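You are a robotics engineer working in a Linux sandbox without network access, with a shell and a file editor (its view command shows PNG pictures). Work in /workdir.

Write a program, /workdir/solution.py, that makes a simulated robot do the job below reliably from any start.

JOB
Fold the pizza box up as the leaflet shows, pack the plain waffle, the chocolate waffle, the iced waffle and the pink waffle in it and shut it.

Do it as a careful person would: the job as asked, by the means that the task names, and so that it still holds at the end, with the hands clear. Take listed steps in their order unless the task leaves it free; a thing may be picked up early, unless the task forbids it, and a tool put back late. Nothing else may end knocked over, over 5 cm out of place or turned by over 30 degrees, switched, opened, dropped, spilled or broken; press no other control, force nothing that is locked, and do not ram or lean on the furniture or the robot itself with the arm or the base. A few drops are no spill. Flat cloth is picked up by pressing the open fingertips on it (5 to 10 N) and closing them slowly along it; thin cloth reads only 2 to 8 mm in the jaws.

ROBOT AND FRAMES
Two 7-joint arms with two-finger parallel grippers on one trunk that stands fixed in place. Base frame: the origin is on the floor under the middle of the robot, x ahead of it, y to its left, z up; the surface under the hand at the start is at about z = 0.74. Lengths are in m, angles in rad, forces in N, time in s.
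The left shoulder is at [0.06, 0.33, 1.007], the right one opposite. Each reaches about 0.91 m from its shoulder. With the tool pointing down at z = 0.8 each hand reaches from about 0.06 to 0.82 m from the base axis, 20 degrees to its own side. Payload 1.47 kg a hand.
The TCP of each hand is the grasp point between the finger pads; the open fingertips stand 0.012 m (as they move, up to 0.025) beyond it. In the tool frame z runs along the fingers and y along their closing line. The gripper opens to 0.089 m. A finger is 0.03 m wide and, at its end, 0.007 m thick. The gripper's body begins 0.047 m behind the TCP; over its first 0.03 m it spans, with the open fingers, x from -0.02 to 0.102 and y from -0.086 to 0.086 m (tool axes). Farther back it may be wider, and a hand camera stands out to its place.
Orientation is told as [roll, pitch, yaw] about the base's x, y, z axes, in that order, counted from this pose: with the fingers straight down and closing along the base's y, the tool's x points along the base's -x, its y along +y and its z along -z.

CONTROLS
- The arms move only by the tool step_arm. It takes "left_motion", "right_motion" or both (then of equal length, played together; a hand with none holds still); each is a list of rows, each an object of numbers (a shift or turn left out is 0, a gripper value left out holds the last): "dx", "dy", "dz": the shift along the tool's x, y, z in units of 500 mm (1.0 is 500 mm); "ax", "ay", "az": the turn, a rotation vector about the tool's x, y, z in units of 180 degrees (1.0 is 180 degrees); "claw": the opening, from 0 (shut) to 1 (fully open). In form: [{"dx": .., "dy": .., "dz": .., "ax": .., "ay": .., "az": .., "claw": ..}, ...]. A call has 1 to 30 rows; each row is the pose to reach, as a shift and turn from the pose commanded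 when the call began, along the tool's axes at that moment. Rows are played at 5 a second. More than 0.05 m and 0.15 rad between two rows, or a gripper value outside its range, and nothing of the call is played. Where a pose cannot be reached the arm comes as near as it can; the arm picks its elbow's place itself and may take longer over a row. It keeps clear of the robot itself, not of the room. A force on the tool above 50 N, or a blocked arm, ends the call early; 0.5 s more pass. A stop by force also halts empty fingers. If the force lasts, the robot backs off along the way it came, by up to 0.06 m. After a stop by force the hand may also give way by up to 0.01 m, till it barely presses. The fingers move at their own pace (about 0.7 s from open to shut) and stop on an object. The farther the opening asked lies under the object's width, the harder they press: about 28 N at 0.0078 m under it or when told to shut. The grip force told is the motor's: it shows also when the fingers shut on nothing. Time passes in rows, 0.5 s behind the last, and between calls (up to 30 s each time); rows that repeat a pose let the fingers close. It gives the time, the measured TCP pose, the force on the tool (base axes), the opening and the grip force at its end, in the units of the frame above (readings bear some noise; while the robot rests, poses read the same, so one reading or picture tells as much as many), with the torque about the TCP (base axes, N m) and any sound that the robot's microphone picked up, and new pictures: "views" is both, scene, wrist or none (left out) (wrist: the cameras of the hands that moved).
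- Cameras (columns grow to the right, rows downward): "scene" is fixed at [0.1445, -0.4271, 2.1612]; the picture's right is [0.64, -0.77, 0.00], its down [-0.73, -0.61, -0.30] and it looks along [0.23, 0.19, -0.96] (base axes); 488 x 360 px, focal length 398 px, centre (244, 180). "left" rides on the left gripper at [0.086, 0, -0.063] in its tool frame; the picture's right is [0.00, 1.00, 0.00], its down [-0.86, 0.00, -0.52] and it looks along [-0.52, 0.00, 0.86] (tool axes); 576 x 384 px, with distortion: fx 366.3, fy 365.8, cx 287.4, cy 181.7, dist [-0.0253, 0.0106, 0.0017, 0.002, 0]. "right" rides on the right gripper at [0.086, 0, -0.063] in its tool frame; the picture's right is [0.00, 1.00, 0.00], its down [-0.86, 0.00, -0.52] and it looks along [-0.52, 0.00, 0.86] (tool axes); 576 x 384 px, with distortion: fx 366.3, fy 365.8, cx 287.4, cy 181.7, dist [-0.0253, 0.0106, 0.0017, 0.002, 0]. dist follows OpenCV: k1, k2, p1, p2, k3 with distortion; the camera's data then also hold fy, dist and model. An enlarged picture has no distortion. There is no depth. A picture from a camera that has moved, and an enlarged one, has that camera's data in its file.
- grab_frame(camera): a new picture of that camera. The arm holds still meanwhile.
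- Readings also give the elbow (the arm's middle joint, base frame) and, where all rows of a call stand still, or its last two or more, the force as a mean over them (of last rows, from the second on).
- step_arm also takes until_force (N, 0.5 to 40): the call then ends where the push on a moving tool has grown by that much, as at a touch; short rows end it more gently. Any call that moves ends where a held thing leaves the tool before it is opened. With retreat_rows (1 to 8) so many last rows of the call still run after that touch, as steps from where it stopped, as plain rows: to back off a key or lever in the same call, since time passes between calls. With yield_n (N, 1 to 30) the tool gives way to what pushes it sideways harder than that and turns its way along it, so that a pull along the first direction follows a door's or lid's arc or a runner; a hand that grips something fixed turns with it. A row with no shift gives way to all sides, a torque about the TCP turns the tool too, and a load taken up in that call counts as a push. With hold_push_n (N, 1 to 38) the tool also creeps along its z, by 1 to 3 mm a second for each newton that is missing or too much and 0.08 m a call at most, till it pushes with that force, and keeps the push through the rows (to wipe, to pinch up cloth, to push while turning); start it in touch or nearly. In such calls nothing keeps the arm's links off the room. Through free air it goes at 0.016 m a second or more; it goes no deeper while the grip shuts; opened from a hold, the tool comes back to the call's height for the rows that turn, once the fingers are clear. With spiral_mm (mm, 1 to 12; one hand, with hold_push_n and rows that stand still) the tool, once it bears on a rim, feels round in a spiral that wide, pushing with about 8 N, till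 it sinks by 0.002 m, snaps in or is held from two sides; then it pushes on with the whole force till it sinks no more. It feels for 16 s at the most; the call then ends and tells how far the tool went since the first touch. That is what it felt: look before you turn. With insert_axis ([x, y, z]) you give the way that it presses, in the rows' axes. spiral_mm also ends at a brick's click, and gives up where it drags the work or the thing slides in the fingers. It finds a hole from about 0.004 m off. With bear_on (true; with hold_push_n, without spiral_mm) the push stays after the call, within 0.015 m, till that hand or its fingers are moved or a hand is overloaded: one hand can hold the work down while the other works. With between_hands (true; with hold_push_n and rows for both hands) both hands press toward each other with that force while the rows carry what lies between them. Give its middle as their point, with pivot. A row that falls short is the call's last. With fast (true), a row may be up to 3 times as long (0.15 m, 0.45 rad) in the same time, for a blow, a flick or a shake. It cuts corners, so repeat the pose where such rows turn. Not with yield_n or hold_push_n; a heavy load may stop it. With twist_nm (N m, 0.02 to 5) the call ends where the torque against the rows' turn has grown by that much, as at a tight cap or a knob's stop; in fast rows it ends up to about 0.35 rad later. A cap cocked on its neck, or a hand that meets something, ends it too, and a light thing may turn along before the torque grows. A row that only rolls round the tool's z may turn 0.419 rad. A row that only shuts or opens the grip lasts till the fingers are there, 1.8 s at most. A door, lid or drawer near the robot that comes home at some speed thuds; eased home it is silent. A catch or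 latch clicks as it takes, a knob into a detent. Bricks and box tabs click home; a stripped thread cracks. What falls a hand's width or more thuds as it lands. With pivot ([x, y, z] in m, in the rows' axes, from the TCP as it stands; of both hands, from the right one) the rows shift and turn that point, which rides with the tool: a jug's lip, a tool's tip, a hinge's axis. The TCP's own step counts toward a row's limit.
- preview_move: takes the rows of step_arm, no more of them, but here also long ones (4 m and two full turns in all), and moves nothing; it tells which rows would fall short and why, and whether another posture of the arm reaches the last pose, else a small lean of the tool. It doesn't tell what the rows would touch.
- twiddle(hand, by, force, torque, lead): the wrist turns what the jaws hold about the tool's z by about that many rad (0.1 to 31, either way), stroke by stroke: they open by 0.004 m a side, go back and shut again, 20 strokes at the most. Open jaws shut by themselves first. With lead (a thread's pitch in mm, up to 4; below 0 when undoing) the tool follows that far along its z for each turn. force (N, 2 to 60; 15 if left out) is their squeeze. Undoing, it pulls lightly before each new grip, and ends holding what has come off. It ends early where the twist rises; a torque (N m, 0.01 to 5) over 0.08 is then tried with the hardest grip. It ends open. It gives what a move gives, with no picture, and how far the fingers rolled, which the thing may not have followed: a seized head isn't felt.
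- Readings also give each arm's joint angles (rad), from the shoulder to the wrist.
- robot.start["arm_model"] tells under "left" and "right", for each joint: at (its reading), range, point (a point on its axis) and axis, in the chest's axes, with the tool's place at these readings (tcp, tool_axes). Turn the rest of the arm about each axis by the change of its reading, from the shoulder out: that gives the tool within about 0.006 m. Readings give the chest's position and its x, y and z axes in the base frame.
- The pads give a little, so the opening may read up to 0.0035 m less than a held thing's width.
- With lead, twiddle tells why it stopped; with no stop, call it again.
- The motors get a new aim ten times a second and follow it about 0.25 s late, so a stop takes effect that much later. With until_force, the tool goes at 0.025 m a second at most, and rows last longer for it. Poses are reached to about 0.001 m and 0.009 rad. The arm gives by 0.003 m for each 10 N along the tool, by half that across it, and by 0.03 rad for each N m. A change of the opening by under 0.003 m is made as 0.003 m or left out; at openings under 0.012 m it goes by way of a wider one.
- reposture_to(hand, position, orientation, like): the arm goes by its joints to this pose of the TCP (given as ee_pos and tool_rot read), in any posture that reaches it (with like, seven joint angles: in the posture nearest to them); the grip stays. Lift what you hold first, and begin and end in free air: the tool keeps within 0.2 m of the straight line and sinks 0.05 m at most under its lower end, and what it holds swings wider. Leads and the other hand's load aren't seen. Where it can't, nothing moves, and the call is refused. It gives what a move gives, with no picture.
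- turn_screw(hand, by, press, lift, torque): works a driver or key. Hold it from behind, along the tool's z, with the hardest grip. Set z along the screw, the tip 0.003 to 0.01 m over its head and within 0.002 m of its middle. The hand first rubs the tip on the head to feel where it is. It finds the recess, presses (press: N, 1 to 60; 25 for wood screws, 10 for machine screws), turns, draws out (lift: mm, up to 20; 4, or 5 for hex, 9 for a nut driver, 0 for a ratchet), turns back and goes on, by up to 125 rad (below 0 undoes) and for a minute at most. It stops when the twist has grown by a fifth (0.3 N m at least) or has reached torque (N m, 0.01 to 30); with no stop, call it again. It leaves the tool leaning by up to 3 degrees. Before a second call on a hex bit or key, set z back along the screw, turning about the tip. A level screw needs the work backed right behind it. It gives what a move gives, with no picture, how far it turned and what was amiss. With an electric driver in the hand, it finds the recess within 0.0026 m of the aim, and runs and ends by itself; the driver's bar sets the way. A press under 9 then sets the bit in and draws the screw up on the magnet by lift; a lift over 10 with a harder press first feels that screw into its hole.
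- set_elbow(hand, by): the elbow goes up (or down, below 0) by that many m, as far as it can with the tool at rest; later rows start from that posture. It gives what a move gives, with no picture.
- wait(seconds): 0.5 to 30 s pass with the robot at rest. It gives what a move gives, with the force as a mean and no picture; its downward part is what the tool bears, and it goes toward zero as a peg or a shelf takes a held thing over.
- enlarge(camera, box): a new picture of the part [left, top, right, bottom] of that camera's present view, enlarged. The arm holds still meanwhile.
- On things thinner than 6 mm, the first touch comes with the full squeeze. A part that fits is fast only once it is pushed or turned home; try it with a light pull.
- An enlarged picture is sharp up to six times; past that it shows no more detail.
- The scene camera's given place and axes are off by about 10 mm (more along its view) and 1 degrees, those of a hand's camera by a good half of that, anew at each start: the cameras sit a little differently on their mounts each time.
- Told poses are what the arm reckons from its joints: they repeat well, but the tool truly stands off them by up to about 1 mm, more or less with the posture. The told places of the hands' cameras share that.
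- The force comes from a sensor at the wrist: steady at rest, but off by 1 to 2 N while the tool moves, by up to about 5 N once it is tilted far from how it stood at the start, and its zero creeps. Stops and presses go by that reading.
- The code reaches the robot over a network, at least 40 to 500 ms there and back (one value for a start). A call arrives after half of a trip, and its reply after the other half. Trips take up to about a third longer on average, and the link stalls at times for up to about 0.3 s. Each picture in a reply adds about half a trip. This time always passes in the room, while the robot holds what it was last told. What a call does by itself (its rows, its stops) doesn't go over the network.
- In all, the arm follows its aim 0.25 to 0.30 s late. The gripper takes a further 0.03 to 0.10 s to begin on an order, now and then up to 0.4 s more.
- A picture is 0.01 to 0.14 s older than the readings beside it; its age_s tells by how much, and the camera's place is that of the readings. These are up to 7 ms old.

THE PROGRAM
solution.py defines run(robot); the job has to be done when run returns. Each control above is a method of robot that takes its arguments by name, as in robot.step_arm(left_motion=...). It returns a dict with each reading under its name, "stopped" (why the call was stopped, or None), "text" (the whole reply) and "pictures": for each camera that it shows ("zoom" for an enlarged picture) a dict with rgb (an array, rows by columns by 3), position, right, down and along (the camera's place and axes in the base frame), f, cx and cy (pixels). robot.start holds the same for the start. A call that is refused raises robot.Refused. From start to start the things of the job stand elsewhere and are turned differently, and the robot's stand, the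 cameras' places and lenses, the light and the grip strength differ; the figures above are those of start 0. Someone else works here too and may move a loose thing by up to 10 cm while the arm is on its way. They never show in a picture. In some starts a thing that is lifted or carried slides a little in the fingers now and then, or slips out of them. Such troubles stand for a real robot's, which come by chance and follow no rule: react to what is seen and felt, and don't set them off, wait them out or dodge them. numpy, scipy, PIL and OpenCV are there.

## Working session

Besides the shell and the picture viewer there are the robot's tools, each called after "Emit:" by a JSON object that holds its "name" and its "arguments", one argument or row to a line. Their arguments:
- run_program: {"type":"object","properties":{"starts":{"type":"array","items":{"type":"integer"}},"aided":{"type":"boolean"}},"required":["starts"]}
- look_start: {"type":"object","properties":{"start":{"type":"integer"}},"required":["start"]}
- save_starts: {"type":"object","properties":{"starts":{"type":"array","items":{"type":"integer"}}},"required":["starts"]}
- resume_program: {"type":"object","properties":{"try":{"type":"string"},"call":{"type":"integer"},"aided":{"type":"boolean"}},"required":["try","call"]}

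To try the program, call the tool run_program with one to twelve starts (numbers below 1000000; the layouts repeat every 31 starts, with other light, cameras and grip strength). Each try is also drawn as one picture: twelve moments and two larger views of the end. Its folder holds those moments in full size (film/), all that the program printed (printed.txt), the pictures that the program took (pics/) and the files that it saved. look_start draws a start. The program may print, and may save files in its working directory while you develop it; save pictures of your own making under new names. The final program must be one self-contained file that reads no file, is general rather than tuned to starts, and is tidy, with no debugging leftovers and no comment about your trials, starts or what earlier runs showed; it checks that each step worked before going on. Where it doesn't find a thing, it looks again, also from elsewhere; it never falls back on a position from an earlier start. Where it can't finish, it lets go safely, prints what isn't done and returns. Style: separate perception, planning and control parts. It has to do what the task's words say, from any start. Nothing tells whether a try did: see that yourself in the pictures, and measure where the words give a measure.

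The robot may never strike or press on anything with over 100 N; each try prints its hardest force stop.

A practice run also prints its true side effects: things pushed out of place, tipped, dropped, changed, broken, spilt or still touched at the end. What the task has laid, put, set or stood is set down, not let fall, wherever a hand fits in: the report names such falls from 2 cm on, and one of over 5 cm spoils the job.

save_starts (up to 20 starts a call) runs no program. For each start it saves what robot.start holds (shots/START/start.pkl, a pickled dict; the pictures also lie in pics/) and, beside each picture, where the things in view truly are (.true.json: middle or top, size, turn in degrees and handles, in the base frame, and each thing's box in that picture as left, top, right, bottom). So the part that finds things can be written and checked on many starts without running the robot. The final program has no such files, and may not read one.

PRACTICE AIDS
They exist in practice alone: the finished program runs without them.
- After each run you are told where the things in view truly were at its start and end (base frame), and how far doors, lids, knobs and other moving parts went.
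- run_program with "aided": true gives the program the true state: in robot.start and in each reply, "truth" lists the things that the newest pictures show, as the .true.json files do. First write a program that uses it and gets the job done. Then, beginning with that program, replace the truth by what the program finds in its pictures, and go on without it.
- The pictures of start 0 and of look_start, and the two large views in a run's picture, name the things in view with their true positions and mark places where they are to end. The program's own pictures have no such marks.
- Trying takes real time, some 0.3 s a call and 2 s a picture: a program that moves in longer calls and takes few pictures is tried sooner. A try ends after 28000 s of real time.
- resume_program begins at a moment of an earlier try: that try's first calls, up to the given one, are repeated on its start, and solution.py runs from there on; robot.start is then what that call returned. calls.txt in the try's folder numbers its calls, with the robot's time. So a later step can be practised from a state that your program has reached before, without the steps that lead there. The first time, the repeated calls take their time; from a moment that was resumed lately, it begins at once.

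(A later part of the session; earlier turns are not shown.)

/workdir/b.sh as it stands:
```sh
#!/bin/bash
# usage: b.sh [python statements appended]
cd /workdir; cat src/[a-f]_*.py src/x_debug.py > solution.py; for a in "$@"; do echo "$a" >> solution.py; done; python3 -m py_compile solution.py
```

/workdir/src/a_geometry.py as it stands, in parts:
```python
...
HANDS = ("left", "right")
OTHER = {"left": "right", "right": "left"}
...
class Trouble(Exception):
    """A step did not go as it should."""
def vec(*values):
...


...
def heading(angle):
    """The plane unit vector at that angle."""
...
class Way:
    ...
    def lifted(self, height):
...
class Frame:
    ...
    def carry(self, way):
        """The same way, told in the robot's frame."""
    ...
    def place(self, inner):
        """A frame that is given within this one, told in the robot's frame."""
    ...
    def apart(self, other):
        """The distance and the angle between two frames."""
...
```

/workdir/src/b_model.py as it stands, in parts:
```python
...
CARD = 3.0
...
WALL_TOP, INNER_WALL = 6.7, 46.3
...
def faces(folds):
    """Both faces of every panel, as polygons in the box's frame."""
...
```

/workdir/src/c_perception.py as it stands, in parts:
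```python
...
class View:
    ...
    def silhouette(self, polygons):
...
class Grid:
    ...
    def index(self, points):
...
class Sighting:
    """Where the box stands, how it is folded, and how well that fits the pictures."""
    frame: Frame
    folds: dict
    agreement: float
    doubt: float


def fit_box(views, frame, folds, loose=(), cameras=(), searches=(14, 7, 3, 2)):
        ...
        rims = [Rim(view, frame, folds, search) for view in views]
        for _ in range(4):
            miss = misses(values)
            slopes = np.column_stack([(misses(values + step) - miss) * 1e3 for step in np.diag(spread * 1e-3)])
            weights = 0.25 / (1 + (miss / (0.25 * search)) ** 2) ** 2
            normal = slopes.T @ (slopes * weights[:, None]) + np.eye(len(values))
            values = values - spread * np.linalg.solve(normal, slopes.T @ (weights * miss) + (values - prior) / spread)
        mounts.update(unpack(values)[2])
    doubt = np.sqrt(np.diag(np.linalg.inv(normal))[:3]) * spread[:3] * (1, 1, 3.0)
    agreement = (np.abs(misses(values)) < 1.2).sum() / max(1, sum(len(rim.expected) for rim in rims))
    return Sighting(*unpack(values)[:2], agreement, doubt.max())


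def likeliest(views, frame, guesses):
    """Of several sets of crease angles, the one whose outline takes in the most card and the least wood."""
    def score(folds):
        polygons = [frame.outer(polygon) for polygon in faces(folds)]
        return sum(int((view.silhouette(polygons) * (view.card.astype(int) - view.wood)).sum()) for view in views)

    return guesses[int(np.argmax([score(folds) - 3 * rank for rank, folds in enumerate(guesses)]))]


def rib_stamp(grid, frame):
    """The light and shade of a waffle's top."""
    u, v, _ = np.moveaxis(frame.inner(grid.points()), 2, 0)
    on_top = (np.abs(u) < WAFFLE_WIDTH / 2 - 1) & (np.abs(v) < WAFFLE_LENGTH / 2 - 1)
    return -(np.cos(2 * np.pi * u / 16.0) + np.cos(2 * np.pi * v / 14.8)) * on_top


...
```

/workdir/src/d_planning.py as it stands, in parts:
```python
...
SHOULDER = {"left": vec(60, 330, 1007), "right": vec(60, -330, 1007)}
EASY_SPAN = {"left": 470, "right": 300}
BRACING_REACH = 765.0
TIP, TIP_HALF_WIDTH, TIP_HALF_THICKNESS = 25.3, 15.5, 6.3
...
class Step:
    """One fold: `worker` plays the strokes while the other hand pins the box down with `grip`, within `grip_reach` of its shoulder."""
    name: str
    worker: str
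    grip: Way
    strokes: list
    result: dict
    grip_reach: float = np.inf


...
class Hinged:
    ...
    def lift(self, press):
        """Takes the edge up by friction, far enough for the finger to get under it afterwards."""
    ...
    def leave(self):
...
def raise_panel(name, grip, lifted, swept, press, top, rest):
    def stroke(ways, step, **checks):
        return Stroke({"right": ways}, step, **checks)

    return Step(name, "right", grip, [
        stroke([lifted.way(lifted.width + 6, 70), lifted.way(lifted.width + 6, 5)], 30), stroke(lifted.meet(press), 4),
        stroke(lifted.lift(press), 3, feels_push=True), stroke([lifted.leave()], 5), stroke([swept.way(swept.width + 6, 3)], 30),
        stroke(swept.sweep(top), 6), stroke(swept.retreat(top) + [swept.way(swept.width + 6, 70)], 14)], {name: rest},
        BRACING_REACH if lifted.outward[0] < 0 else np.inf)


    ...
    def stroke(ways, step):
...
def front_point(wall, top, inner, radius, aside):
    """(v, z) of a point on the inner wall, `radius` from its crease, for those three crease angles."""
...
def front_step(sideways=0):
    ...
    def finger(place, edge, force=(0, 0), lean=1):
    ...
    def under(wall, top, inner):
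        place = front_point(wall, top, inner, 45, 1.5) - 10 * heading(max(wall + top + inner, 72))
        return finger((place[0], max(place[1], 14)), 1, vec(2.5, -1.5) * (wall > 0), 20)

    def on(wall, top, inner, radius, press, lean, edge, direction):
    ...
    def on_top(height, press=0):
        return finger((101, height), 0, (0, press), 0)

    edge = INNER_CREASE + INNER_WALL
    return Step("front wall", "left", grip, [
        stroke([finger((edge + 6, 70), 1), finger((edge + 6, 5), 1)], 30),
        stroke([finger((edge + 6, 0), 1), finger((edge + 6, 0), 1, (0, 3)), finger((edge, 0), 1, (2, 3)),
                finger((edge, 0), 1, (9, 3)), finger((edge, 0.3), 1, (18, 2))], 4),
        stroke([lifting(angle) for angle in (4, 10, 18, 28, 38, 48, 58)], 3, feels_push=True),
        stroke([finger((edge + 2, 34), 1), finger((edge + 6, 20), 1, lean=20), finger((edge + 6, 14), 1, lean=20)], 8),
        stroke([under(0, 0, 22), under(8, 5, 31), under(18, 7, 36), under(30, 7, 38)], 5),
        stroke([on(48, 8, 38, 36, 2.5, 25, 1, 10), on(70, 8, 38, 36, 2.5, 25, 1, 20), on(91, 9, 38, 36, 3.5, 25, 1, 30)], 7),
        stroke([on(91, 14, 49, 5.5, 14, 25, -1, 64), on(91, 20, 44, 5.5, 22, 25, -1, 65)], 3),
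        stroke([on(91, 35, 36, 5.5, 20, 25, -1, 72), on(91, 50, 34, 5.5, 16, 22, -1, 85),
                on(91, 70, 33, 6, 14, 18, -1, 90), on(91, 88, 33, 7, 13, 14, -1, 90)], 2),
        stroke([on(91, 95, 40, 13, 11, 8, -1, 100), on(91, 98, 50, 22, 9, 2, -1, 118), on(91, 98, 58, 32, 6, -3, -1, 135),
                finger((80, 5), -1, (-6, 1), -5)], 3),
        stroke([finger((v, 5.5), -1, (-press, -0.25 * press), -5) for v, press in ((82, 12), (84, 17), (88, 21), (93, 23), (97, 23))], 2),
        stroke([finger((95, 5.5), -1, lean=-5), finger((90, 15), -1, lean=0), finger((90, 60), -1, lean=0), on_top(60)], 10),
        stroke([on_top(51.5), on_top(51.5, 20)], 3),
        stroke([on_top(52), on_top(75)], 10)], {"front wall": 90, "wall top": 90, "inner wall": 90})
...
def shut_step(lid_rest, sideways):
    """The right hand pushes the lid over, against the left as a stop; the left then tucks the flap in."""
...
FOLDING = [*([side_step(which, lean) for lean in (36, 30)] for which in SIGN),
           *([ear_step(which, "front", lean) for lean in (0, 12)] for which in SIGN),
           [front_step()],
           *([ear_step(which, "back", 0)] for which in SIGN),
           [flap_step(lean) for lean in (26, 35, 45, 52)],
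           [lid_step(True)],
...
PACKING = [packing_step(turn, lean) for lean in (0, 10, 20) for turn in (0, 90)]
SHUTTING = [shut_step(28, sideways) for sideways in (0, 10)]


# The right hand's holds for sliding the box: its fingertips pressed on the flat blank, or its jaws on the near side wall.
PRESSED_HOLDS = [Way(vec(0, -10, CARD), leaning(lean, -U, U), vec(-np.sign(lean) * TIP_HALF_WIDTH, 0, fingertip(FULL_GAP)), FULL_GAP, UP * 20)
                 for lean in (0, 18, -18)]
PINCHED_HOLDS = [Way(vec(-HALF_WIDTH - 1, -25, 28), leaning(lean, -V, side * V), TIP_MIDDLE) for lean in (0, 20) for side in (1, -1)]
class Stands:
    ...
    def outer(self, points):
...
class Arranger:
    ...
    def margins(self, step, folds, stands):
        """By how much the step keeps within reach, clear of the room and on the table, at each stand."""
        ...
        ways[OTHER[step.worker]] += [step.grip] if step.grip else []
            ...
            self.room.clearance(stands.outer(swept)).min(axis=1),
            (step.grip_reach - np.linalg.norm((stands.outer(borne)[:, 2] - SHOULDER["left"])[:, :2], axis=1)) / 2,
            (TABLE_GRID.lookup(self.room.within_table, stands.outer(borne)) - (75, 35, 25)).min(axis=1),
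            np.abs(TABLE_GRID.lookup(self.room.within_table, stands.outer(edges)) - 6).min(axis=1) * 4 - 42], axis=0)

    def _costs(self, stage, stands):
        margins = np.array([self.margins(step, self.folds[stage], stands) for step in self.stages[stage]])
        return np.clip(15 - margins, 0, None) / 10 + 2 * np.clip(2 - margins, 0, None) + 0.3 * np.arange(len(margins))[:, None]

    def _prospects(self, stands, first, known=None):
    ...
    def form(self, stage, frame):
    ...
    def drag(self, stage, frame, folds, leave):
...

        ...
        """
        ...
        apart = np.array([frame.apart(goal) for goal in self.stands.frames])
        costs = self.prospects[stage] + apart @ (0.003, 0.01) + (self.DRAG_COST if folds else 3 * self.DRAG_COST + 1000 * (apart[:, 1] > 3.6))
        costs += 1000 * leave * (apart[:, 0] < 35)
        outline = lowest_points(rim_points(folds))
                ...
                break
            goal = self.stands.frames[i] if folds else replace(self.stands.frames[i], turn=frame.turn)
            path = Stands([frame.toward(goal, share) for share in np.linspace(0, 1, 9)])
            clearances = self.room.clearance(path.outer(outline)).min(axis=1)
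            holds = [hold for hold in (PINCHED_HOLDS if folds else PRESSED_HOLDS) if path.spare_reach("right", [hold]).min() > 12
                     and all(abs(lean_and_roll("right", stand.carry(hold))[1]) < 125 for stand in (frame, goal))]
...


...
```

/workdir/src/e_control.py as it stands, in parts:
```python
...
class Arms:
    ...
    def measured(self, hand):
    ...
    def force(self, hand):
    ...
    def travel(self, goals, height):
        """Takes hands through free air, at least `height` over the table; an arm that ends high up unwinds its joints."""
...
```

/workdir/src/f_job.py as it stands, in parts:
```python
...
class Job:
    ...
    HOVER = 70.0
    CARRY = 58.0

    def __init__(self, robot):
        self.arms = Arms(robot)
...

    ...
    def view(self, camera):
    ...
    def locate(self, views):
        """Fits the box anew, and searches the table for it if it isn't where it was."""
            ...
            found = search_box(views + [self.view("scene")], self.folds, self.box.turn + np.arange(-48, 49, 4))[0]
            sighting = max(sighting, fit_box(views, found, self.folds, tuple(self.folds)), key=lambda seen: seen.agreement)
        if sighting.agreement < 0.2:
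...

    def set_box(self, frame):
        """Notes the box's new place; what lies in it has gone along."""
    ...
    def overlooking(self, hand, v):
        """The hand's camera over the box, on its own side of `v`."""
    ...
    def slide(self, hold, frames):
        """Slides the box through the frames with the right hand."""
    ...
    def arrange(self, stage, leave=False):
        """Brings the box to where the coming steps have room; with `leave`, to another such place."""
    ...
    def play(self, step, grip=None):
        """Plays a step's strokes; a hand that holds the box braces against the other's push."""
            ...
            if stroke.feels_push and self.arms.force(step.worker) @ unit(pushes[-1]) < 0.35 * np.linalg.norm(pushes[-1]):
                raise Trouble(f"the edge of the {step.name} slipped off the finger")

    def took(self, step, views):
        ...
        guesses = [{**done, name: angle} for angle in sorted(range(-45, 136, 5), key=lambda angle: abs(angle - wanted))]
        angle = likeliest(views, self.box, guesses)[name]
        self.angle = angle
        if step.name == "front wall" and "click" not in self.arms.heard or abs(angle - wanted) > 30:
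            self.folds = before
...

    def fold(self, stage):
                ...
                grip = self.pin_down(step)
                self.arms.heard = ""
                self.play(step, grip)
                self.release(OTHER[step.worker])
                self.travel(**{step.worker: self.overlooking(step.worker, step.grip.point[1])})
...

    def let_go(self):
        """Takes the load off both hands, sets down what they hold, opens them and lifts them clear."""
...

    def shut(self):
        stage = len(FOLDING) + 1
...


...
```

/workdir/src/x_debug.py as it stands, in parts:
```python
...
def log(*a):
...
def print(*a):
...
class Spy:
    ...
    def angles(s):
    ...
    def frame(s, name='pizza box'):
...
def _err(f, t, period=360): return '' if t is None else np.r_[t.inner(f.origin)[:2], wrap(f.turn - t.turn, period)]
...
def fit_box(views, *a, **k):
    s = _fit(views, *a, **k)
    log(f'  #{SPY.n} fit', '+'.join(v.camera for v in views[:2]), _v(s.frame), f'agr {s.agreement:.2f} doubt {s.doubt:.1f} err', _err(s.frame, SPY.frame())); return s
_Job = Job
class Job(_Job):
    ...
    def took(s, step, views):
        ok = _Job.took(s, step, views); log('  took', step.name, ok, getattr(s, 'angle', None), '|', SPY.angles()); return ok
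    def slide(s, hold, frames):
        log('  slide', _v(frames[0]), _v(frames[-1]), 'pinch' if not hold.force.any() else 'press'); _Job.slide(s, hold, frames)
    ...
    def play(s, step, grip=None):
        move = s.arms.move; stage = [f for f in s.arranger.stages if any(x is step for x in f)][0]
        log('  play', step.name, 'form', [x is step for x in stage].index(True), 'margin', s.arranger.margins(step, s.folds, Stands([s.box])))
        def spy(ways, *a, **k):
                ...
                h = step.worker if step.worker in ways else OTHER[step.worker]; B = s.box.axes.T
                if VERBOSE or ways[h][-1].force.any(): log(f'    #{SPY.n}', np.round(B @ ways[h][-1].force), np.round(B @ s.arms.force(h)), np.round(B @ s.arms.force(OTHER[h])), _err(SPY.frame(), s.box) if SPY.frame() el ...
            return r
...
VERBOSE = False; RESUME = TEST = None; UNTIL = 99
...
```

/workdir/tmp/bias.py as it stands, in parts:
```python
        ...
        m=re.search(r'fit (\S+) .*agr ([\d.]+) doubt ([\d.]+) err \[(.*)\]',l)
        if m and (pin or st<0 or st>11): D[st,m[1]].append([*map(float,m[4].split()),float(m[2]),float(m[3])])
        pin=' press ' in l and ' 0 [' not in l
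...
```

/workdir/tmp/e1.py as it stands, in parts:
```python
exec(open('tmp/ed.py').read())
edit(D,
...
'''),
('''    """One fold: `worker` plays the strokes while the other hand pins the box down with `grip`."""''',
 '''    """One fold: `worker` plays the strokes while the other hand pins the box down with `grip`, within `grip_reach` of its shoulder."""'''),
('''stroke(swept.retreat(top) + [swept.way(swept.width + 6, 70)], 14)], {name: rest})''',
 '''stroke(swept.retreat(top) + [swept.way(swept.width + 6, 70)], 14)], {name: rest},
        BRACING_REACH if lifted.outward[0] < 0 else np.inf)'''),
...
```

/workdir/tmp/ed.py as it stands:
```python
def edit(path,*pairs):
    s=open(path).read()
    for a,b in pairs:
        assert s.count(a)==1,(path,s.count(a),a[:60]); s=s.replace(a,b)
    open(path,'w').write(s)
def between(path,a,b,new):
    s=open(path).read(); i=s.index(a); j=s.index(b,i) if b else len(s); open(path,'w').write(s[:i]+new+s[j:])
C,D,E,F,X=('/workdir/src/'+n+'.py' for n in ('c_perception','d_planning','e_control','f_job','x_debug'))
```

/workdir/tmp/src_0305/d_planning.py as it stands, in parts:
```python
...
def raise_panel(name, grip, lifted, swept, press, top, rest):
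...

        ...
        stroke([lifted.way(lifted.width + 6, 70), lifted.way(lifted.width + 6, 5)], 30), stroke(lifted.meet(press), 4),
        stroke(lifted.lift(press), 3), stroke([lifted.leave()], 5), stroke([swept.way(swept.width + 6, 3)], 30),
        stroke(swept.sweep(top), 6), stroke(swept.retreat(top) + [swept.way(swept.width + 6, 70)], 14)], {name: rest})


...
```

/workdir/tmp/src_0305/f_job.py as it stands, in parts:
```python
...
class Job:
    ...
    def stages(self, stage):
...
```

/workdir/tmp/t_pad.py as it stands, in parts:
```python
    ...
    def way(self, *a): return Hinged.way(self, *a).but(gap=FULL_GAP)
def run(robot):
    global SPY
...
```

```bash
cd /workdir; cat > tmp/e2.py <<'EOF'
exec(open('tmp/ed.py').read())
edit(D,
('''            (step.grip_reach - np.linalg.norm((stands.outer(borne)[:, 2] - SHOULDER["left"])[:, :2], axis=1)) / 2,
''',''),
('BRACING_REACH = 765.0','BRACING_REACH = 730.0'),
('''with `grip`, within `grip_reach` of its shoulder."""''','''with `grip`.

    A stretched arm can't brace hard, so a grip is best kept within `grip_reach` of its shoulder.
    """'''),
('''        return np.clip(15 - margins, 0, None) / 10 + 2 * np.clip(2 - margins, 0, None) + 0.3 * np.arange(len(margins))[:, None]
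''','''        costs = np.clip(15 - margins, 0, None) / 10 + 2 * np.clip(2 - margins, 0, None) + 0.3 * np.arange(len(margins))[:, None]
        step = self.stages[stage][0]
        if step.grip:
            reach = np.linalg.norm((stands.outer([step.grip.point])[:, 0] - SHOULDER[OTHER[step.worker]])[:, :2], axis=1)
            costs += np.clip(reach - step.grip_reach, 0, None) / 15
        return costs
'''),
('stroke(lifted.lift(press), 3, feels_push=True), stroke([lifted.leave()], 5)','stroke(lifted.lift(press), 3), stroke([lifted.leave()], 5)'),
('''(4, 10, 18, 28, 38, 48, 58)], 3, feels_push=True),
        stroke([finger((edge + 2, 34), 1), finger((edge + 6, 20), 1, lean=20), finger((edge + 6, 14), 1, lean=20)], 8),
        stroke([under(0, 0, 22), under(8, 5, 31), under(18, 7, 36), under(30, 7, 38)], 5),
''','''(4, 10, 18, 28, 38, 48, 56, 63)], 3),
        stroke([finger((edge, 36), 1), finger((edge + 6, 20), 1, lean=8), finger((edge + 6, 7), 1, lean=8)], 8),
        stroke([finger((edge - 4, 7), 1, lean=8), under(4, 4, 26), under(8, 5, 31), under(18, 7, 36), under(30, 7, 38)], 5),
'''),
('''        place = front_point(wall, top, inner, 45, 1.5) - 10 * heading(max(wall + top + inner, 72))
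        return finger((place[0], max(place[1], 14)), 1, vec(2.5, -1.5) * (wall > 0), 20)
''','''        place = front_point(wall, top, inner, INNER_WALL, 1.5) - 10 * heading(max(wall + top + inner, 72))
        return finger(place, 1, (2.5, -1.5), 20)
'''),
('on(91, 20, 44, 5.5, 22, 25, -1, 65)], 3),','on(91, 20, 44, 5.5, 22, 25, -1, 65)], 3, feels_push=True),'),
('''        costs = self.prospects[stage] + apart @ (0.003, 0.01) + (self.DRAG_COST if folds else 3 * self.DRAG_COST + 1000 * (apart[:, 1] > 3.6))
''','''        flat = not any(folds.values())
        costs = self.prospects[stage] + apart @ (0.003, 0.01) + (3 * self.DRAG_COST + 1000 * (apart[:, 1] > 3.6) if flat else self.DRAG_COST)
'''),
('self.stands.frames[i] if folds else replace(self.stands.frames[i], turn=frame.turn)','replace(self.stands.frames[i], turn=frame.turn) if flat else self.stands.frames[i]'),
('(PINCHED_HOLDS if folds else PRESSED_HOLDS)','(PRESSED_HOLDS if flat else PINCHED_HOLDS)'),
)
edit(F,
('''                raise Trouble(f"the edge of the {step.name} slipped off the finger")
''','''                raise Trouble(f"the {step.name} has slipped off the finger")
            if stroke.feels_card and self.arms.measured(step.worker).gap < CARD / 3:
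                raise Trouble("the flap isn't in the jaws")
'''),
('''        self.angle = angle
''',''),
('''                self.arms.heard = ""
''','''                self.arms.heard = ""
                self.folds = {**dict.fromkeys(step.result, 0), **self.folds}
'''))
between(F,'    def shut(self):','def run(robot)','''    def lid_opening(self):
        """How far the lid stands open, as seen from both hands."""
        self.travel(left=self.overlooking("left", 0), right=self.overlooking("right", -110))
        views = [self.view(hand) for hand in HANDS]
        sightings = [fit_box(views, self.box, {**self.folds, **state}, tuple(state)) for state in LID_STATES]
        seen = likeliest(views, sightings)
        self.set_box(seen.frame)
        self.folds = seen.folds
        return 180 - seen.folds["back wall"] - seen.folds["lid"]

    def shut(self):
        stage = len(FOLDING) + 1
        self.arrange(stage)
        for _ in range(self.ATTEMPTS):
            try:
                opening = self.lid_opening()
                if opening < self.SHUT and self.folds["flap"] > 60:
                    return
                step = self.arranger.form(stage, self.box)
                if opening < self.AJAR:
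                    step = replace(step, strokes=step.strokes[TUCKING_FROM:])
                self.travel(left=self.box.carry(step.strokes[0].ways["left"][0]))
                if self.locate([self.view("right")]) > 12:
                    raise Trouble("the box has been moved")
                self.play(step)
            except Trouble as trouble:
                print(f"trying again: {trouble}")
                self.let_go()
        raise Trouble("the lid won't shut")


''')
edit(F,('    CARRY = 58.0\n','    CARRY = 58.0\n    SHUT, AJAR = 3.5, 35.0\n'),
('''        angle = likeliest(views, self.box, guesses)[name]
''','''        angle = likeliest(views, [Sighting(self.box, folds) for folds in guesses]).folds[name]
'''))
edit(D,('''SHUTTING = [shut_step(28, sideways) for sideways in (0, 10)]
''','''SHUTTING = [shut_step(28, sideways) for sideways in (0, 10)]
TUCKING_FROM = 5
LID_STATES = [{"back wall": wall, "lid": lid, "flap": flap} for wall, lid, flap in (
    (89, 91, 88), (28, 0, 47), (88, 84, 75), (88, 84, 30), (86, 74, 47), (84, 60, 47), (80, 42, 47), (70, 20, 47), (50, 5, 47), (15, 0, 47))]
'''))
between(C,'def likeliest','def rib_stamp','''def likeliest(views, sightings):
    """Of several sightings, the one whose outline takes in the most card and the least wood; the earlier, if in doubt."""
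    def score(seen):
        polygons = [seen.frame.outer(polygon) for polygon in faces(seen.folds)]
        return sum(int((view.silhouette(polygons) * (view.card.astype(int) - view.wood)).sum()) for view in views)

    return sightings[int(np.argmax([score(seen) - 3 * rank for rank, seen in enumerate(sightings)]))]


''')
edit(C,('''    agreement: float
    doubt: float
''','''    agreement: float = 0.0
'''),('''    doubt = np.sqrt(np.diag(np.linalg.inv(normal))[:3]) * spread[:3] * (1, 1, 3.0)
''',''),('agreement, doubt.max())','agreement)'))
edit(X,(" doubt {s.doubt:.1f} err', _err(s.frame, SPY.frame()))"," err', _err(s.frame, SPY.frame()), *([np.array([s.folds[k] for k in ('back wall', 'lid', 'flap')])] if 'lid' in s.folds else []))"),
("ok, getattr(s, 'angle', None), '|'","ok, '|'"),
("    def slide(s, hold","    def lid_opening(s):\n        o = _Job.lid_opening(s); log('  opening', round(o, 1), round(s.folds['flap']), SPY.angles()); return o\n    def slide(s, hold"),
("stage = [f for f in s.arranger.stages if any(x is step for x in f)][0]\n        log('  play', step.name, 'form', [x is step for x in stage].index(True),","stage = [f for f in s.arranger.stages if f[0].name == step.name][0]\n        log('  play', step.name, 'form', [x.strokes[-2] is step.strokes[-2] for x in stage].index(True),"),
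("if VERBOSE or ways[h][-1].force.any():","if VERBOSE or step.name == 'shut' or ways[h][-1].force.any():"))
EOF
python3 tmp/e2.py; sed -i 's/ doubt (\[\\d.\]+)//; s/m\[4\]/m[3]/; s/,float(m\[3\])\]/]/; s/err \\\[(\.\*)/err \\[([^\\]]*)/' tmp/bias.py;  (python3 tmp/plan2.py $(seq 0 15) > tmp/p_a.txt & python3 tmp/plan2.py $(seq 16 30) > tmp/p_b.txt; wait); cat tmp/p_a.txt tmp/p_b.txt | cut -d'|' -f1
```

```text
0 3s ->(505,-220,-25) 16 ->(393,-180,-14) 45 25 19 18 ->(409,-20,21) 15 15 15 15 15 ->(409,-40,14) 15 15 15 15 
1 3s ->(509,-340,14) 8 ->(397,-300,28) 20 34 34 32 25 27 ->(365,-80,28) 32 32 16 ->(365,-80,7) 32 32 32 20 
2 3s 20 ->(481,-120,0) 16 45 22 28 18 43 25' 21 ->(529,-20,0) 41 ->(513,-80,-28) 23 17 47 19 
3 3s ->(517,-260,20) 19 23 29 17' ->(517,-220,21) 29 29 29 ->(501,-120,21) 12'' 12 12' ->(501,-160,-14) 11' 13 13'' 6' 
4 3s ->(537,-220,-15) 15 ->(425,-140,-14) 29 29 23 21 ->(441,-40,14) 30 32 32 32 17 ->(425,-40,7) 20 29 29 19 
5 3s ->(557,-220,-5) 29 17 29 ->(557,-60,-7) 18' 29 29 29 28' 16 27 29 16 19 29' 
6 3s ->(533,-300,-3) 29 45 20 ->(501,-260,28) 13' 9 13 13 ->(501,-160,0) 8''' 8 8' 8'' ->(517,-180,-28) 24 24''''' 2' 
7 3s 50 ->(489,-40,0) 20 45 45 33 45 45 45 45 3 35 45 45 45 
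8 3s ->(561,-160,-7) 24 ->(417,-180,-7) 60 60 18 16 ->(513,-40,0) 16 15 16 16 16 ->(433,-40,0) 16 16 16 16 
9 3s 17 ->(545,-240,7) 28 57 ->(513,-40,0) 26 29 29 29 29 29 27 29 29 29 29 
10 3s ->(517,-140,3) 29 29 29 29' 22 29 29 ->(517,-40,0) 29 29 29 29 29 29 10 
11 3s 17 ->(505,-160,14) 44 61 15 51 57 55 ->(473,-40,14) 29 29 29 16 29 29 19 
12 3s 19 ->(469,-120,-7) 29 29 16 16 ->(469,0,14) 29 29 29 29 29 13' 29 29 17 
13 3s 12 ->(517,-140,14) 29 29 16 29 29 29 ->(517,-20,0) 29 29 29 29 29 29 29 
14 3s 20 ->(501,-220,28) 32 39 21 33 57 43 ->(469,-120,14) 19' 19 19 19 19 19 15' 
15 3s ->(533,-180,4) 44 28 45 12' 16 45 45 ->(517,-40,0) 24 24 24 24 24 24 ->(517,-20,-21) -4 
16 3s 60 ->(469,-40,14) 12 24 24 29 29 29 29 29 29 29 29 29 29 
17 3s ->(301,-40,-21) 8 8 ->(365,-120,0) 24 20 31 ->(349,60,28) 15 12 15 15 12 ->(349,60,0) 33 29 33 25 
18 3s ->(573,-220,-14) 26 ->(509,-220,14) 29 28 29' 22 29 29 ->(493,-100,7) 13' 13 13 13 13 13 10' 
19 3s ->(537,-240,-13) 17 20 21 ->(521,-220,14) 16' 24 29 29 ->(505,-40,7) 13 13 13 13 13 13 13 
20 3s ->(525,-240,2) 24 ->(445,-200,7) 20 49 20 59 ->(445,-40,14) 19 19 19 19 19 ->(429,-40,7) 23 23 23 23 
21 3s 38 37 65 63' 33 41 65 ->(533,-20,0) 44 20 45 62 20 61 10 
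22 3s 1 ->(469,-20,14) 15 29 29 29 29 29 29 29 29 4' 29 29 29 
23 3s 16 12 41 41 25 41 19 ->(437,-60,14) 40 40 13 28 40 40 10 
24 3s 12 ->(437,-20,14) 28 28 28 22 37 45 45 45 15 16' 45 45 35 
25 3s 9 ->(525,-140,21) 20 29 28 29 29 29 ->(525,-20,0) 26 26 26 26 26 26 10 
26 3s ->(553,-260,16) 18 ->(489,-260,21) 20 38 37' 15 45 31 ->(489,-120,-14) 16 16 ->(457,-140,7) 11 13 13 13 ->(521,-160,-28) 14' 
27 3s ->(505,-280,7) 5 ->(393,-300,28) 20 37 37 34 21 27 ->(345,-120,35) 13 13 13 ->(489,-200,-21) 1'' 33 ->(441,-160,-21) 24 10 
28 3s 7 ->(517,-240,35) 29 29 16 16 29 29 ->(517,-80,0) 16' 16 16 16 16 16 16' 
29 3s 23 ->(521,-160,21) 15 21 20 29 29 29 ->(537,-80,-7) 28' 31 15 30 31 21 19' 
30 3s ->(485,-140,1) 10 4 16 14' 8 17 27 ->(501,-40,0) 16 16 15 ->(469,-40,0) 19 19 19 19 
```

```bash
cd /workdir; cp -r src tmp/src_0430; ./b.sh
```

```text
(no output)
```

Emit:
{"name": "run_program", "arguments": {
  "starts": [21,9,0,6,5,27],
  "aided": true
}}

```text
start 21: the program ran to its end; ended at 560 s after 213 calls; force stops 1, the hardest at 50 N; side effects: none; picture: runs/074_start21/film.png
truly, at the start (base frame, m): pizza box middle [0.503, -0.113, 0.741], turned 180.0 degrees; plain waffle middle [0.554, 0.261, 0.757], turned 6.0 degrees; pizza box inside top [0.503, -0.115, 0.743], turned 180.0 degrees; chocolate waffle middle [0.466, 0.256, 0.757], turned 1.0 degrees; iced waffle middle [0.547, 0.386, 0.757], turned -1.0 degrees; pink waffle middle [0.459, 0.381, 0.757], turned 5.0 degrees; pizza box right front ear middle [0.378, 0.02, 0.741], turned to -0.0 degrees (shut 90.0, open 0.0); waffle board middle [0.506, 0.321, 0.744], turned 3.0 degrees; pizza box right side middle [0.378, -0.113, 0.741], turned to 0.0 degrees (shut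 90.0, open 0.0); pizza box front wall middle [0.503, 0.018, 0.741], turned to -0.0 degrees (shut 90.0, open 0.0); pizza box wall top middle [0.503, 0.045, 0.741], turned to 0.0 degrees (shut 90.0, open 0.0); pizza box inner wall middle [0.503, 0.072, 0.741], turned to 0.0 degrees (shut 90.0, open 0.0); pizza box right back ear middle [0.378, -0.243, 0.741], turned to 0.0 degrees (shut 90.0, open 0.0); pizza box back wall middle [0.503, -0.244, 0.741], turned to -0.0 degrees (shut 90.0, open 0.0); pizza box left front ear middle [0.629, 0.02, 0.741], turned to -0.0 degrees (shut 90.0, open 0.0); pizza box left side middle [0.629, -0.113, 0.741], turned to 0.0 degrees (shut 90.0, open 0.0)
truly, at the end (base frame, m): pizza box middle [0.489, -0.136, 0.742], turned 180.0 degrees; plain waffle middle [0.554, 0.261, 0.757], turned 6.0 degrees; pizza box inside top [0.489, -0.138, 0.743], turned 180.0 degrees; chocolate waffle middle [0.466, 0.256, 0.757], turned 1.0 degrees; iced waffle middle [0.547, 0.386, 0.757], turned -1.0 degrees; pink waffle middle [0.459, 0.381, 0.757], turned 5.0 degrees; pizza box lid middle [0.489, -0.392, 0.741], turned to -0.0 degrees (shut 90.0, open 0.0); pizza box lid flap middle [0.489, -0.513, 0.742], turned to 0.0 degrees (shut 90.0, open 0.0); pizza box right lid wing middle [0.373, -0.395, 0.742], turned to 0.0 degrees (shut 90.0, open 0.0); pizza box left lid wing middle [0.605, -0.396, 0.742], turned to 0.0 degrees (shut 90.0, open 0.0); pizza box right back ear middle [0.37, -0.26, 0.765], turned to -39.5 degrees (shut 90.0, open 0.0); waffle board middle [0.506, 0.321, 0.744], turned 3.0 degrees; pizza box back wall middle [0.489, -0.267, 0.742], turned to 0.0 degrees (shut 90.0, open 0.0); pizza box left back ear middle [0.608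, -0.26, 0.765], turned to -39.6 degrees (shut 90.0, open 0.0)
truly, parts that move: pizza box right front ear turns from 90 (shut) to 0 (open) degrees: -0 at the start, -78.9 to 164.7 on the way, 89.6 at the end; pizza box right side turns from 90 (shut) to 0 (open) degrees: 0 at the start, 0 to 161.8 on the way, 89.8 at the end; pizza box front wall turns from 90 (shut) to 0 (open) degrees: -0 at the start, -0 to 90.9 on the way, 89.5 at the end; pizza box wall top turns from 90 (shut) to 0 (open) degrees: 0 at the start, 0 to 96.5 on the way, 80.5 at the end; pizza box inner wall turns from 90 (shut) to 0 (open) degrees: 0 at the start, 0 to 100.7 on the way, 98.5 at the end; pizza box right back ear turns from 90 (shut) to 0 (open) degrees: 0 at the start, -78.9 to 0 on the way, -39.5 at the end; pizza box back wall turns from 90 (shut) to 0 (open) degrees: -0 at the start, -0 to -0 on the way, 0 at the end; pizza box left front ear turns from 90 (shut) to 0 (open) degrees: -0 at the start, -78.9 to 166.2 on the way, 89.6 at the end
trying again: a move fell short: stopped in row 12 (right hand): the force on the tool passed its limit at 50 N (the readings are from after the stop); the commanded pose is now the measured one
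trying again: the front wall has slipped off the finger
trying again: the front wall has slipped off the finger
trying again: the front wall has slipped off the finger
trying again: the front wall has slipped off the finger
not done: the front wall won't fold

start 9: the program ran to its end; ended at 1069 s after 524 calls; force stops 0; side effects: none; picture: runs/074_start9/film.png
truly, at the start (base frame, m): pizza box middle [0.61, -0.249, 0.741], turned -175.0 degrees; plain waffle middle [0.855, 0.036, 0.757], turned -14.0 degrees; pizza box inside top [0.61, -0.251, 0.743], turned -175.0 degrees; chocolate waffle middle [0.771, 0.062, 0.757], turned -19.0 degrees; iced waffle middle [0.892, 0.156, 0.757], turned -21.0 degrees; pink waffle middle [0.808, 0.182, 0.757], turned -15.0 degrees; pizza box right side middle [0.484, -0.26, 0.741], turned to 0.0 degrees (shut 90.0, open 0.0); pizza box right front ear middle [0.473, -0.128, 0.741], turned to -0.0 degrees (shut 90.0, open 0.0); waffle board middle [0.831, 0.109, 0.744], turned -17.0 degrees; pizza box inner wall middle [0.594, -0.065, 0.741], turned to 0.0 degrees (shut 90.0, open 0.0); pizza box right back ear middle [0.496, -0.39, 0.741], turned to 0.0 degrees (shut 90.0, open 0.0); pizza box wall top middle [0.596, -0.092, 0.741], turned to 0.0 degrees (shut 90.0, open 0.0); pizza box front wall middle [0.598, -0.119, 0.741], turned to -0.0 degrees (shut 90.0, open 0.0); pizza box back wall middle [0.621, -0.38, 0.741], turned to -0.0 degrees (shut 90.0, open 0.0); pizza box left front ear middle [0.723, -0.107, 0.741], turned to -0.0 degrees (shut 90.0, open 0.0)
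truly, at the end (base frame, m): pizza box middle [0.517, 0.014, 0.741], turned 180.0 degrees; pizza box inside top [0.517, 0.013, 0.743], turned 180.0 degrees
truly, parts that move: pizza box right side turns from 90 (shut) to 0 (open) degrees: 0 at the start, 0 to 161.6 on the way, 89.9 at the end; pizza box right front ear turns from 90 (shut) to 0 (open) degrees: -0 at the start, -78.9 to 165.3 on the way, 89.6 at the end; pizza box inner wall turns from 90 (shut) to 0 (open) degrees: 0 at the start, 0 to 108.1 on the way, 92.6 at the end; pizza box right back ear turns from 90 (shut) to 0 (open) degrees: 0 at the start, -78.9 to 169.7 on the way, 89.4 at the end; pizza box wall top turns from 90 (shut) to 0 (open) degrees: 0 at the start, 0 to 96.7 on the way, 86.5 at the end; pizza box front wall turns from 90 (shut) to 0 (open) degrees: -0 at the start, -0 to 90.8 on the way, 89.4 at the end; pizza box back wall turns from 90 (shut) to 0 (open) degrees: -0 at the start, -0 to 90.5 on the way, 87.4 at the end; pizza box left front ear turns from 90 (shut) to 0 (open) degrees: -0 at the start, -78.9 to 165.4 on the way, 89.6 at the end
not done: the lid won't shut

start 0: the program ran to its end; ended at 714 s after 321 calls; force stops 2, the hardest at 62 N; side effects: none; picture: runs/074_start0/film.png
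truly, at the start (base frame, m): pizza box middle [0.458, -0.267, 0.741], turned 155.0 degrees; plain waffle middle [0.629, 0.235, 0.757], turned 160.0 degrees; pizza box inside top [0.458, -0.268, 0.743], turned 155.0 degrees; chocolate waffle middle [0.71, 0.2, 0.757], turned 155.0 degrees; iced waffle middle [0.58, 0.12, 0.757], turned 153.0 degrees; pink waffle middle [0.661, 0.085, 0.757], turned 159.0 degrees; pizza box right front ear middle [0.4, -0.094, 0.741], turned to -0.0 degrees (shut 90.0, open 0.0); pizza box front wall middle [0.513, -0.148, 0.741], turned to -0.0 degrees (shut 90.0, open 0.0); pizza box wall top middle [0.525, -0.123, 0.741], turned to 0.0 degrees (shut 90.0, open 0.0); pizza box right side middle [0.344, -0.214, 0.741], turned to 0.0 degrees (shut 90.0, open 0.0); pizza box inner wall middle [0.536, -0.099, 0.741], turned to 0.0 degrees (shut 90.0, open 0.0); pizza box left front ear middle [0.628, -0.2, 0.741], turned to -0.0 degrees (shut 90.0, open 0.0); pizza box left side middle [0.572, -0.32, 0.741], turned to 0.0 degrees (shut 90.0, open 0.0); pizza box back wall middle [0.403, -0.385, 0.741], turned to -0.0 degrees (shut 90.0, open 0.0); waffle board middle [0.645, 0.16, 0.744], turned 157.0 degrees; pizza box left back ear middle [0.517, -0.438, 0.741], turned to 0.0 degrees (shut 90.0, open 0.0)
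truly, at the end (base frame, m): pizza box middle [0.384, -0.043, 0.741], turned -173.0 degrees; plain waffle middle [0.629, 0.235, 0.757], turned 160.0 degrees; pizza box inside top [0.385, -0.045, 0.743], turned -173.0 degrees; chocolate waffle middle [0.71, 0.2, 0.757], turned 155.0 degrees; iced waffle middle [0.58, 0.12, 0.757], turned 153.0 degrees; pink waffle middle [0.661, 0.085, 0.757], turned 159.0 degrees; pizza box lid flap middle [0.426, -0.369, 0.886], turned to 47.2 degrees (shut 90.0, open 0.0); pizza box left lid wing middle [0.507, -0.259, 0.834], turned to 98.0 degrees (shut 90.0, open 0.0); pizza box lid middle [0.414, -0.278, 0.816], turned to 2.0 degrees (shut 90.0, open 0.0); pizza box right lid wing middle [0.319, -0.283, 0.834], turned to 96.1 degrees (shut 90.0, open 0.0); pizza box back wall middle [0.401, -0.17, 0.753], turned to 28.4 degrees (shut 90.0, open 0.0); pizza box left back ear middle [0.472, -0.138, 0.766], turned to 87.3 degrees (shut 90.0, open 0.0)
truly, parts that move: pizza box right front ear turns from 90 (shut) to 0 (open) degrees: -0 at the start, -78.9 to 165.8 on the way, 89.6 at the end; pizza box front wall turns from 90 (shut) to 0 (open) degrees: -0 at the start, -0 to 90.9 on the way, 89.4 at the end; pizza box wall top turns from 90 (shut) to 0 (open) degrees: 0 at the start, 0 to 96.7 on the way, 86.6 at the end; pizza box right side turns from 90 (shut) to 0 (open) degrees: 0 at the start, 0 to 161.9 on the way, 90.1 at the end; pizza box inner wall turns from 90 (shut) to 0 (open) degrees: 0 at the start, 0 to 108.1 on the way, 92.5 at the end; pizza box left front ear turns from 90 (shut) to 0 (open) degrees: -0 at the start, -78.9 to 165.1 on the way, 89.6 at the end; pizza box left side turns from 90 (shut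) to 0 (open) degrees: 0 at the start, 0 to 161.8 on the way, 89.8 at the end; pizza box back wall turns from 90 (shut) to 0 (open) degrees: -0 at the start, -0.2 to 89.8 on the way, 28.4 at the end
trying again: a move fell short: stopped in row 8 (right hand): the force on the tool passed its limit at 50 N (the readings are from after the stop); the commanded pose is now the measured one
trying again: a move fell short: stopped in row 8 (right hand): the force on the tool passed its limit at 62 N (the readings are from after the stop); the commanded pose is now the measured one
not done: the chocolate waffle isn't to be seen

start 6: the program ran to its end; ended at 794 s after 309 calls; force stops 0; side effects: none; picture: runs/074_start6/film.png
truly, at the start (base frame, m): pizza box middle [0.655, -0.243, 0.741], turned 177.0 degrees; plain waffle middle [0.582, 0.041, 0.757], turned -55.0 degrees; pizza box inside top [0.654, -0.245, 0.743], turned 177.0 degrees; chocolate waffle middle [0.535, 0.115, 0.757], turned -60.0 degrees; iced waffle middle [0.688, 0.107, 0.757], turned -62.0 degrees; pink waffle middle [0.641, 0.182, 0.757], turned -56.0 degrees; pizza box right front ear middle [0.537, -0.103, 0.741], turned to -0.0 degrees (shut 90.0, open 0.0); pizza box right side middle [0.529, -0.236, 0.741], turned to 0.0 degrees (shut 90.0, open 0.0); pizza box right back ear middle [0.522, -0.366, 0.741], turned to 0.0 degrees (shut 90.0, open 0.0); pizza box front wall middle [0.662, -0.112, 0.741], turned to -0.0 degrees (shut 90.0, open 0.0); waffle board middle [0.611, 0.111, 0.744], turned -58.0 degrees; pizza box wall top middle [0.664, -0.085, 0.741], turned to 0.0 degrees (shut 90.0, open 0.0); pizza box inner wall middle [0.665, -0.058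, 0.741], turned to 0.0 degrees (shut 90.0, open 0.0); pizza box back wall middle [0.647, -0.373, 0.741], turned to -0.0 degrees (shut 90.0, open 0.0); pizza box right lid wing middle [0.524, -0.495, 0.741], turned to 0.0 degrees (shut 90.0, open 0.0); pizza box left front ear middle [0.788, -0.118, 0.741], turned to -0.0 degrees (shut 90.0, open 0.0)
truly, at the end (base frame, m): pizza box middle [0.503, -0.161, 0.741], turned -180.0 degrees; plain waffle middle [0.582, 0.041, 0.757], turned -55.0 degrees; pizza box inside top [0.503, -0.163, 0.743], turned -180.0 degrees; chocolate waffle middle [0.535, 0.115, 0.757], turned -60.0 degrees; iced waffle middle [0.688, 0.107, 0.757], turned -62.0 degrees; pink waffle middle [0.641, 0.182, 0.757], turned -56.0 degrees; pizza box lid flap middle [0.505, -0.53, 0.771], turned to 48.2 degrees (shut 90.0, open 0.0); pizza box lid middle [0.504, -0.417, 0.75], turned to 1.8 degrees (shut 90.0, open 0.0); pizza box right lid wing middle [0.389, -0.421, 0.75], turned to -0.5 degrees (shut 90.0, open 0.0); pizza box right back ear middle [0.429, -0.265, 0.765], turned to 88.9 degrees (shut 90.0, open 0.0); pizza box left lid wing middle [0.62, -0.42, 0.75], turned to 0.1 degrees (shut 90.0, open 0.0); pizza box back wall middle [0.504, -0.292, 0.742], turned to 1.8 degrees (shut 90.0, open 0.0); pizza box left back ear middle [0.578, -0.264, 0.765], turned to 89.0 degrees (shut 90.0, open 0.0); pizza box right side middle [0.402, -0.162, 0.766], turned to 90.1 degrees (shut 90.0, open 0.0)
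truly, parts that move: pizza box right front ear turns from 90 (shut) to 0 (open) degrees: -0 at the start, -78.9 to 165.6 on the way, 89.6 at the end; pizza box right side turns from 90 (shut) to 0 (open) degrees: 0 at the start, 0 to 161.7 on the way, 90.1 at the end; pizza box right back ear turns from 90 (shut) to 0 (open) degrees: 0 at the start, -78.9 to 170.2 on the way, 88.9 at the end; pizza box front wall turns from 90 (shut) to 0 (open) degrees: -0 at the start, -0 to 90.6 on the way, 89.4 at the end; pizza box wall top turns from 90 (shut) to 0 (open) degrees: 0 at the start, 0 to 97.5 on the way, 85.8 at the end; pizza box inner wall turns from 90 (shut) to 0 (open) degrees: 0 at the start, 0 to 108.7 on the way, 93.3 at the end; pizza box back wall turns from 90 (shut) to 0 (open) degrees: -0 at the start, -0.1 to 82.9 on the way, 1.8 at the end; pizza box right lid wing turns from 90 (shut) to 0 (open) degrees: 0 at the start, -0.5 to 0 on the way, -0.5 at the end
trying again: the front wall has slipped off the finger
trying again: a move fell short: stopped in row 13 (left hand): the arm was blocked; the commanded pose is now the measured one
trying again: a move fell short: stopped in row 13 (left hand): the arm was blocked; the commanded pose is now the measured one
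trying again: a move fell short: stopped in row 7 (left hand): the arm was blocked; the commanded pose is now the measured one
trying again: a move fell short: stopped in row 7 (left hand): the arm was blocked; the commanded pose is now the measured one
trying again: a move fell short: stopped in row 7 (left hand): the arm was blocked; the commanded pose is now the measured one
not done: the near wing won't fold

start 5: the program ran to its end; ended at 780 s after 316 calls; force stops 0; side effects: none; picture: runs/074_start5/film.png
truly, at the start (base frame, m): pizza box middle [0.61, -0.138, 0.741], turned 175.0 degrees; plain waffle middle [0.86, 0.246, 0.757], turned 26.0 degrees; pizza box inside top [0.609, -0.14, 0.743], turned 175.0 degrees; chocolate waffle middle [0.779, 0.211, 0.757], turned 21.0 degrees; iced waffle middle [0.81, 0.361, 0.757], turned 19.0 degrees; pink waffle middle [0.73, 0.326, 0.757], turned 25.0 degrees; pizza box right side middle [0.484, -0.127, 0.741], turned to 0.0 degrees (shut 90.0, open 0.0); pizza box right back ear middle [0.473, -0.256, 0.741], turned to 0.0 degrees (shut 90.0, open 0.0); pizza box right front ear middle [0.496, 0.005, 0.741], turned to -0.0 degrees (shut 90.0, open 0.0); pizza box back wall middle [0.598, -0.268, 0.741], turned to -0.0 degrees (shut 90.0, open 0.0); pizza box front wall middle [0.621, -0.008, 0.741], turned to -0.0 degrees (shut 90.0, open 0.0); pizza box wall top middle [0.624, 0.02, 0.741], turned to 0.0 degrees (shut 90.0, open 0.0); pizza box right lid wing middle [0.471, -0.386, 0.741], turned to 0.0 degrees (shut 90.0, open 0.0); pizza box inner wall middle [0.626, 0.046, 0.741], turned to 0.0 degrees (shut 90.0, open 0.0); pizza box left side middle [0.735, -0.149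, 0.741], turned to 0.0 degrees (shut 90.0, open 0.0); pizza box lid middle [0.587, -0.393, 0.741], turned to 0.0 degrees (shut 90.0, open 0.0)
truly, at the end (base frame, m): pizza box middle [0.568, 0.019, 0.741], turned -180.0 degrees; pizza box inside top [0.568, 0.018, 0.743], turned -180.0 degrees; iced waffle middle [0.81, 0.361, 0.757], turned 19.0 degrees; pink waffle middle [0.73, 0.326, 0.757], turned 25.0 degrees; pizza box lid flap middle [0.568, -0.351, 0.761], turned to 48.0 degrees (shut 90.0, open 0.0); pizza box right lid wing middle [0.475, -0.24, 0.763], turned to 103.5 degrees (shut 90.0, open 0.0); pizza box lid middle [0.568, -0.237, 0.744], turned to 0.2 degrees (shut 90.0, open 0.0)
truly, parts that move: pizza box right side turns from 90 (shut) to 0 (open) degrees: 0 at the start, 0 to 161.5 on the way, 90 at the end; pizza box right back ear turns from 90 (shut) to 0 (open) degrees: 0 at the start, -78.9 to 170.2 on the way, 88.7 at the end; pizza box right front ear turns from 90 (shut) to 0 (open) degrees: -0 at the start, -78.9 to 167.2 on the way, 89.6 at the end; pizza box back wall turns from 90 (shut) to 0 (open) degrees: -0 at the start, -0 to 83.5 on the way, 1 at the end; pizza box front wall turns from 90 (shut) to 0 (open) degrees: -0 at the start, -0 to 90.9 on the way, 89.4 at the end; pizza box wall top turns from 90 (shut) to 0 (open) degrees: 0 at the start, 0 to 96.9 on the way, 86.5 at the end; pizza box right lid wing turns from 90 (shut) to 0 (open) degrees: 0 at the start, -0.5 to 172 on the way, 103.5 at the end; pizza box inner wall turns from 90 (shut) to 0 (open) degrees: 0 at the start, 0 to 107.6 on the way, 92.6 at the end
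not done: the near wing won't fold

start 27: the program ran to its end; ended at 341 s after 147 calls; force stops 0; side effects: none; picture: runs/074_start27/film.png
truly, at the start (base frame, m): pizza box middle [0.426, -0.229, 0.741], turned -173.0 degrees; plain waffle middle [0.554, 0.193, 0.757], turned 113.0 degrees; pizza box inside top [0.426, -0.231, 0.743], turned -173.0 degrees; chocolate waffle middle [0.585, 0.111, 0.757], turned 108.0 degrees; iced waffle middle [0.437, 0.15, 0.757], turned 106.0 degrees; pink waffle middle [0.467, 0.067, 0.757], turned 112.0 degrees; pizza box left side middle [0.551, -0.215, 0.741], turned to 0.0 degrees (shut 90.0, open 0.0); pizza box front wall middle [0.411, -0.099, 0.741], turned to -0.0 degrees (shut 90.0, open 0.0); pizza box left front ear middle [0.535, -0.083, 0.741], turned to -0.0 degrees (shut 90.0, open 0.0); pizza box wall top middle [0.408, -0.072, 0.741], turned to 0.0 degrees (shut 90.0, open 0.0); pizza box back wall middle [0.441, -0.359, 0.741], turned to -0.0 degrees (shut 90.0, open 0.0); pizza box inner wall middle [0.405, -0.045, 0.741], turned to 0.0 degrees (shut 90.0, open 0.0); pizza box left back ear middle [0.565, -0.344, 0.741], turned to 0.0 degrees (shut 90.0, open 0.0); waffle board middle [0.511, 0.13, 0.744], turned 110.0 degrees; pizza box right side middle [0.301, -0.243, 0.741], turned to 0.0 degrees (shut 90.0, open 0.0); pizza box right front ear middle [0.286, -0.112, 0.741], turned to -0.0 degrees (shut 90.0, open 0.0)
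truly, at the end (base frame, m): pizza box middle [0.385, -0.32, 0.742], turned -152.0 degrees; plain waffle middle [0.554, 0.193, 0.757], turned 113.0 degrees; pizza box inside top [0.385, -0.322, 0.743], turned -152.0 degrees; chocolate waffle middle [0.585, 0.111, 0.757], turned 108.0 degrees; iced waffle middle [0.437, 0.15, 0.757], turned 106.0 degrees; pink waffle middle [0.467, 0.067, 0.757], turned 112.0 degrees; pizza box left back ear middle [0.548, -0.374, 0.765], turned to -39.7 degrees (shut 90.0, open 0.0); pizza box back wall middle [0.446, -0.436, 0.741], turned to -0.0 degrees (shut 90.0, open 0.0); pizza box right back ear middle [0.336, -0.486, 0.764], turned to -39.0 degrees (shut 90.0, open 0.0); pizza box left side middle [0.475, -0.272, 0.766], turned to 87.6 degrees (shut 90.0, open 0.0); pizza box lid middle [0.504, -0.547, 0.741], turned to 0.0 degrees (shut 90.0, open 0.0); pizza box right side middle [0.294, -0.368, 0.766], turned to 86.8 degrees (shut 90.0, open 0.0); pizza box left lid wing middle [0.608, -0.496, 0.742], turned to 0.0 degrees (shut 90.0, open 0.0); pizza box right lid wing middle [0.403, -0.604, 0.742], turned to 0.0 degrees (shut 90.0, open 0.0); pizza box lid flap middle [0.56, -0.654, 0.741], turned to 0.0 degrees (shut 90.0, open 0.0); pizza box leaflet middle [0.793, -0.348, 0.873], turned -80.0 degrees
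truly, parts that move: pizza box left side turns from 90 (shut) to 0 (open) degrees: 0 at the start, 0 to 161.6 on the way, 87.6 at the end; pizza box front wall turns from 90 (shut) to 0 (open) degrees: -0 at the start, -0 to -0 on the way, 0 at the end; pizza box left front ear turns from 90 (shut) to 0 (open) degrees: -0 at the start, -78.9 to -0 on the way, -39.6 at the end; pizza box wall top turns from 90 (shut) to 0 (open) degrees: 0 at the start, 0 to 0 on the way, 0 at the end; pizza box back wall turns from 90 (shut) to 0 (open) degrees: -0 at the start, -0 to -0 on the way, -0 at the end; pizza box inner wall turns from 90 (shut) to 0 (open) degrees: 0 at the start, 0 to 0 on the way, -0 at the end; pizza box left back ear turns from 90 (shut) to 0 (open) degrees: 0 at the start, -78.9 to 0.1 on the way, -39.7 at the end; pizza box right side turns from 90 (shut) to 0 (open) degrees: 0 at the start, 0 to 161.5 on the way, 86.8 at the end
trying again: a move fell short: out of reach
trying again: a move fell short: out of reach
trying again: a move fell short: out of reach
trying again: a move fell short: out of reach
trying again: a move fell short: out of reach
not done: the near front ear won't fold
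```

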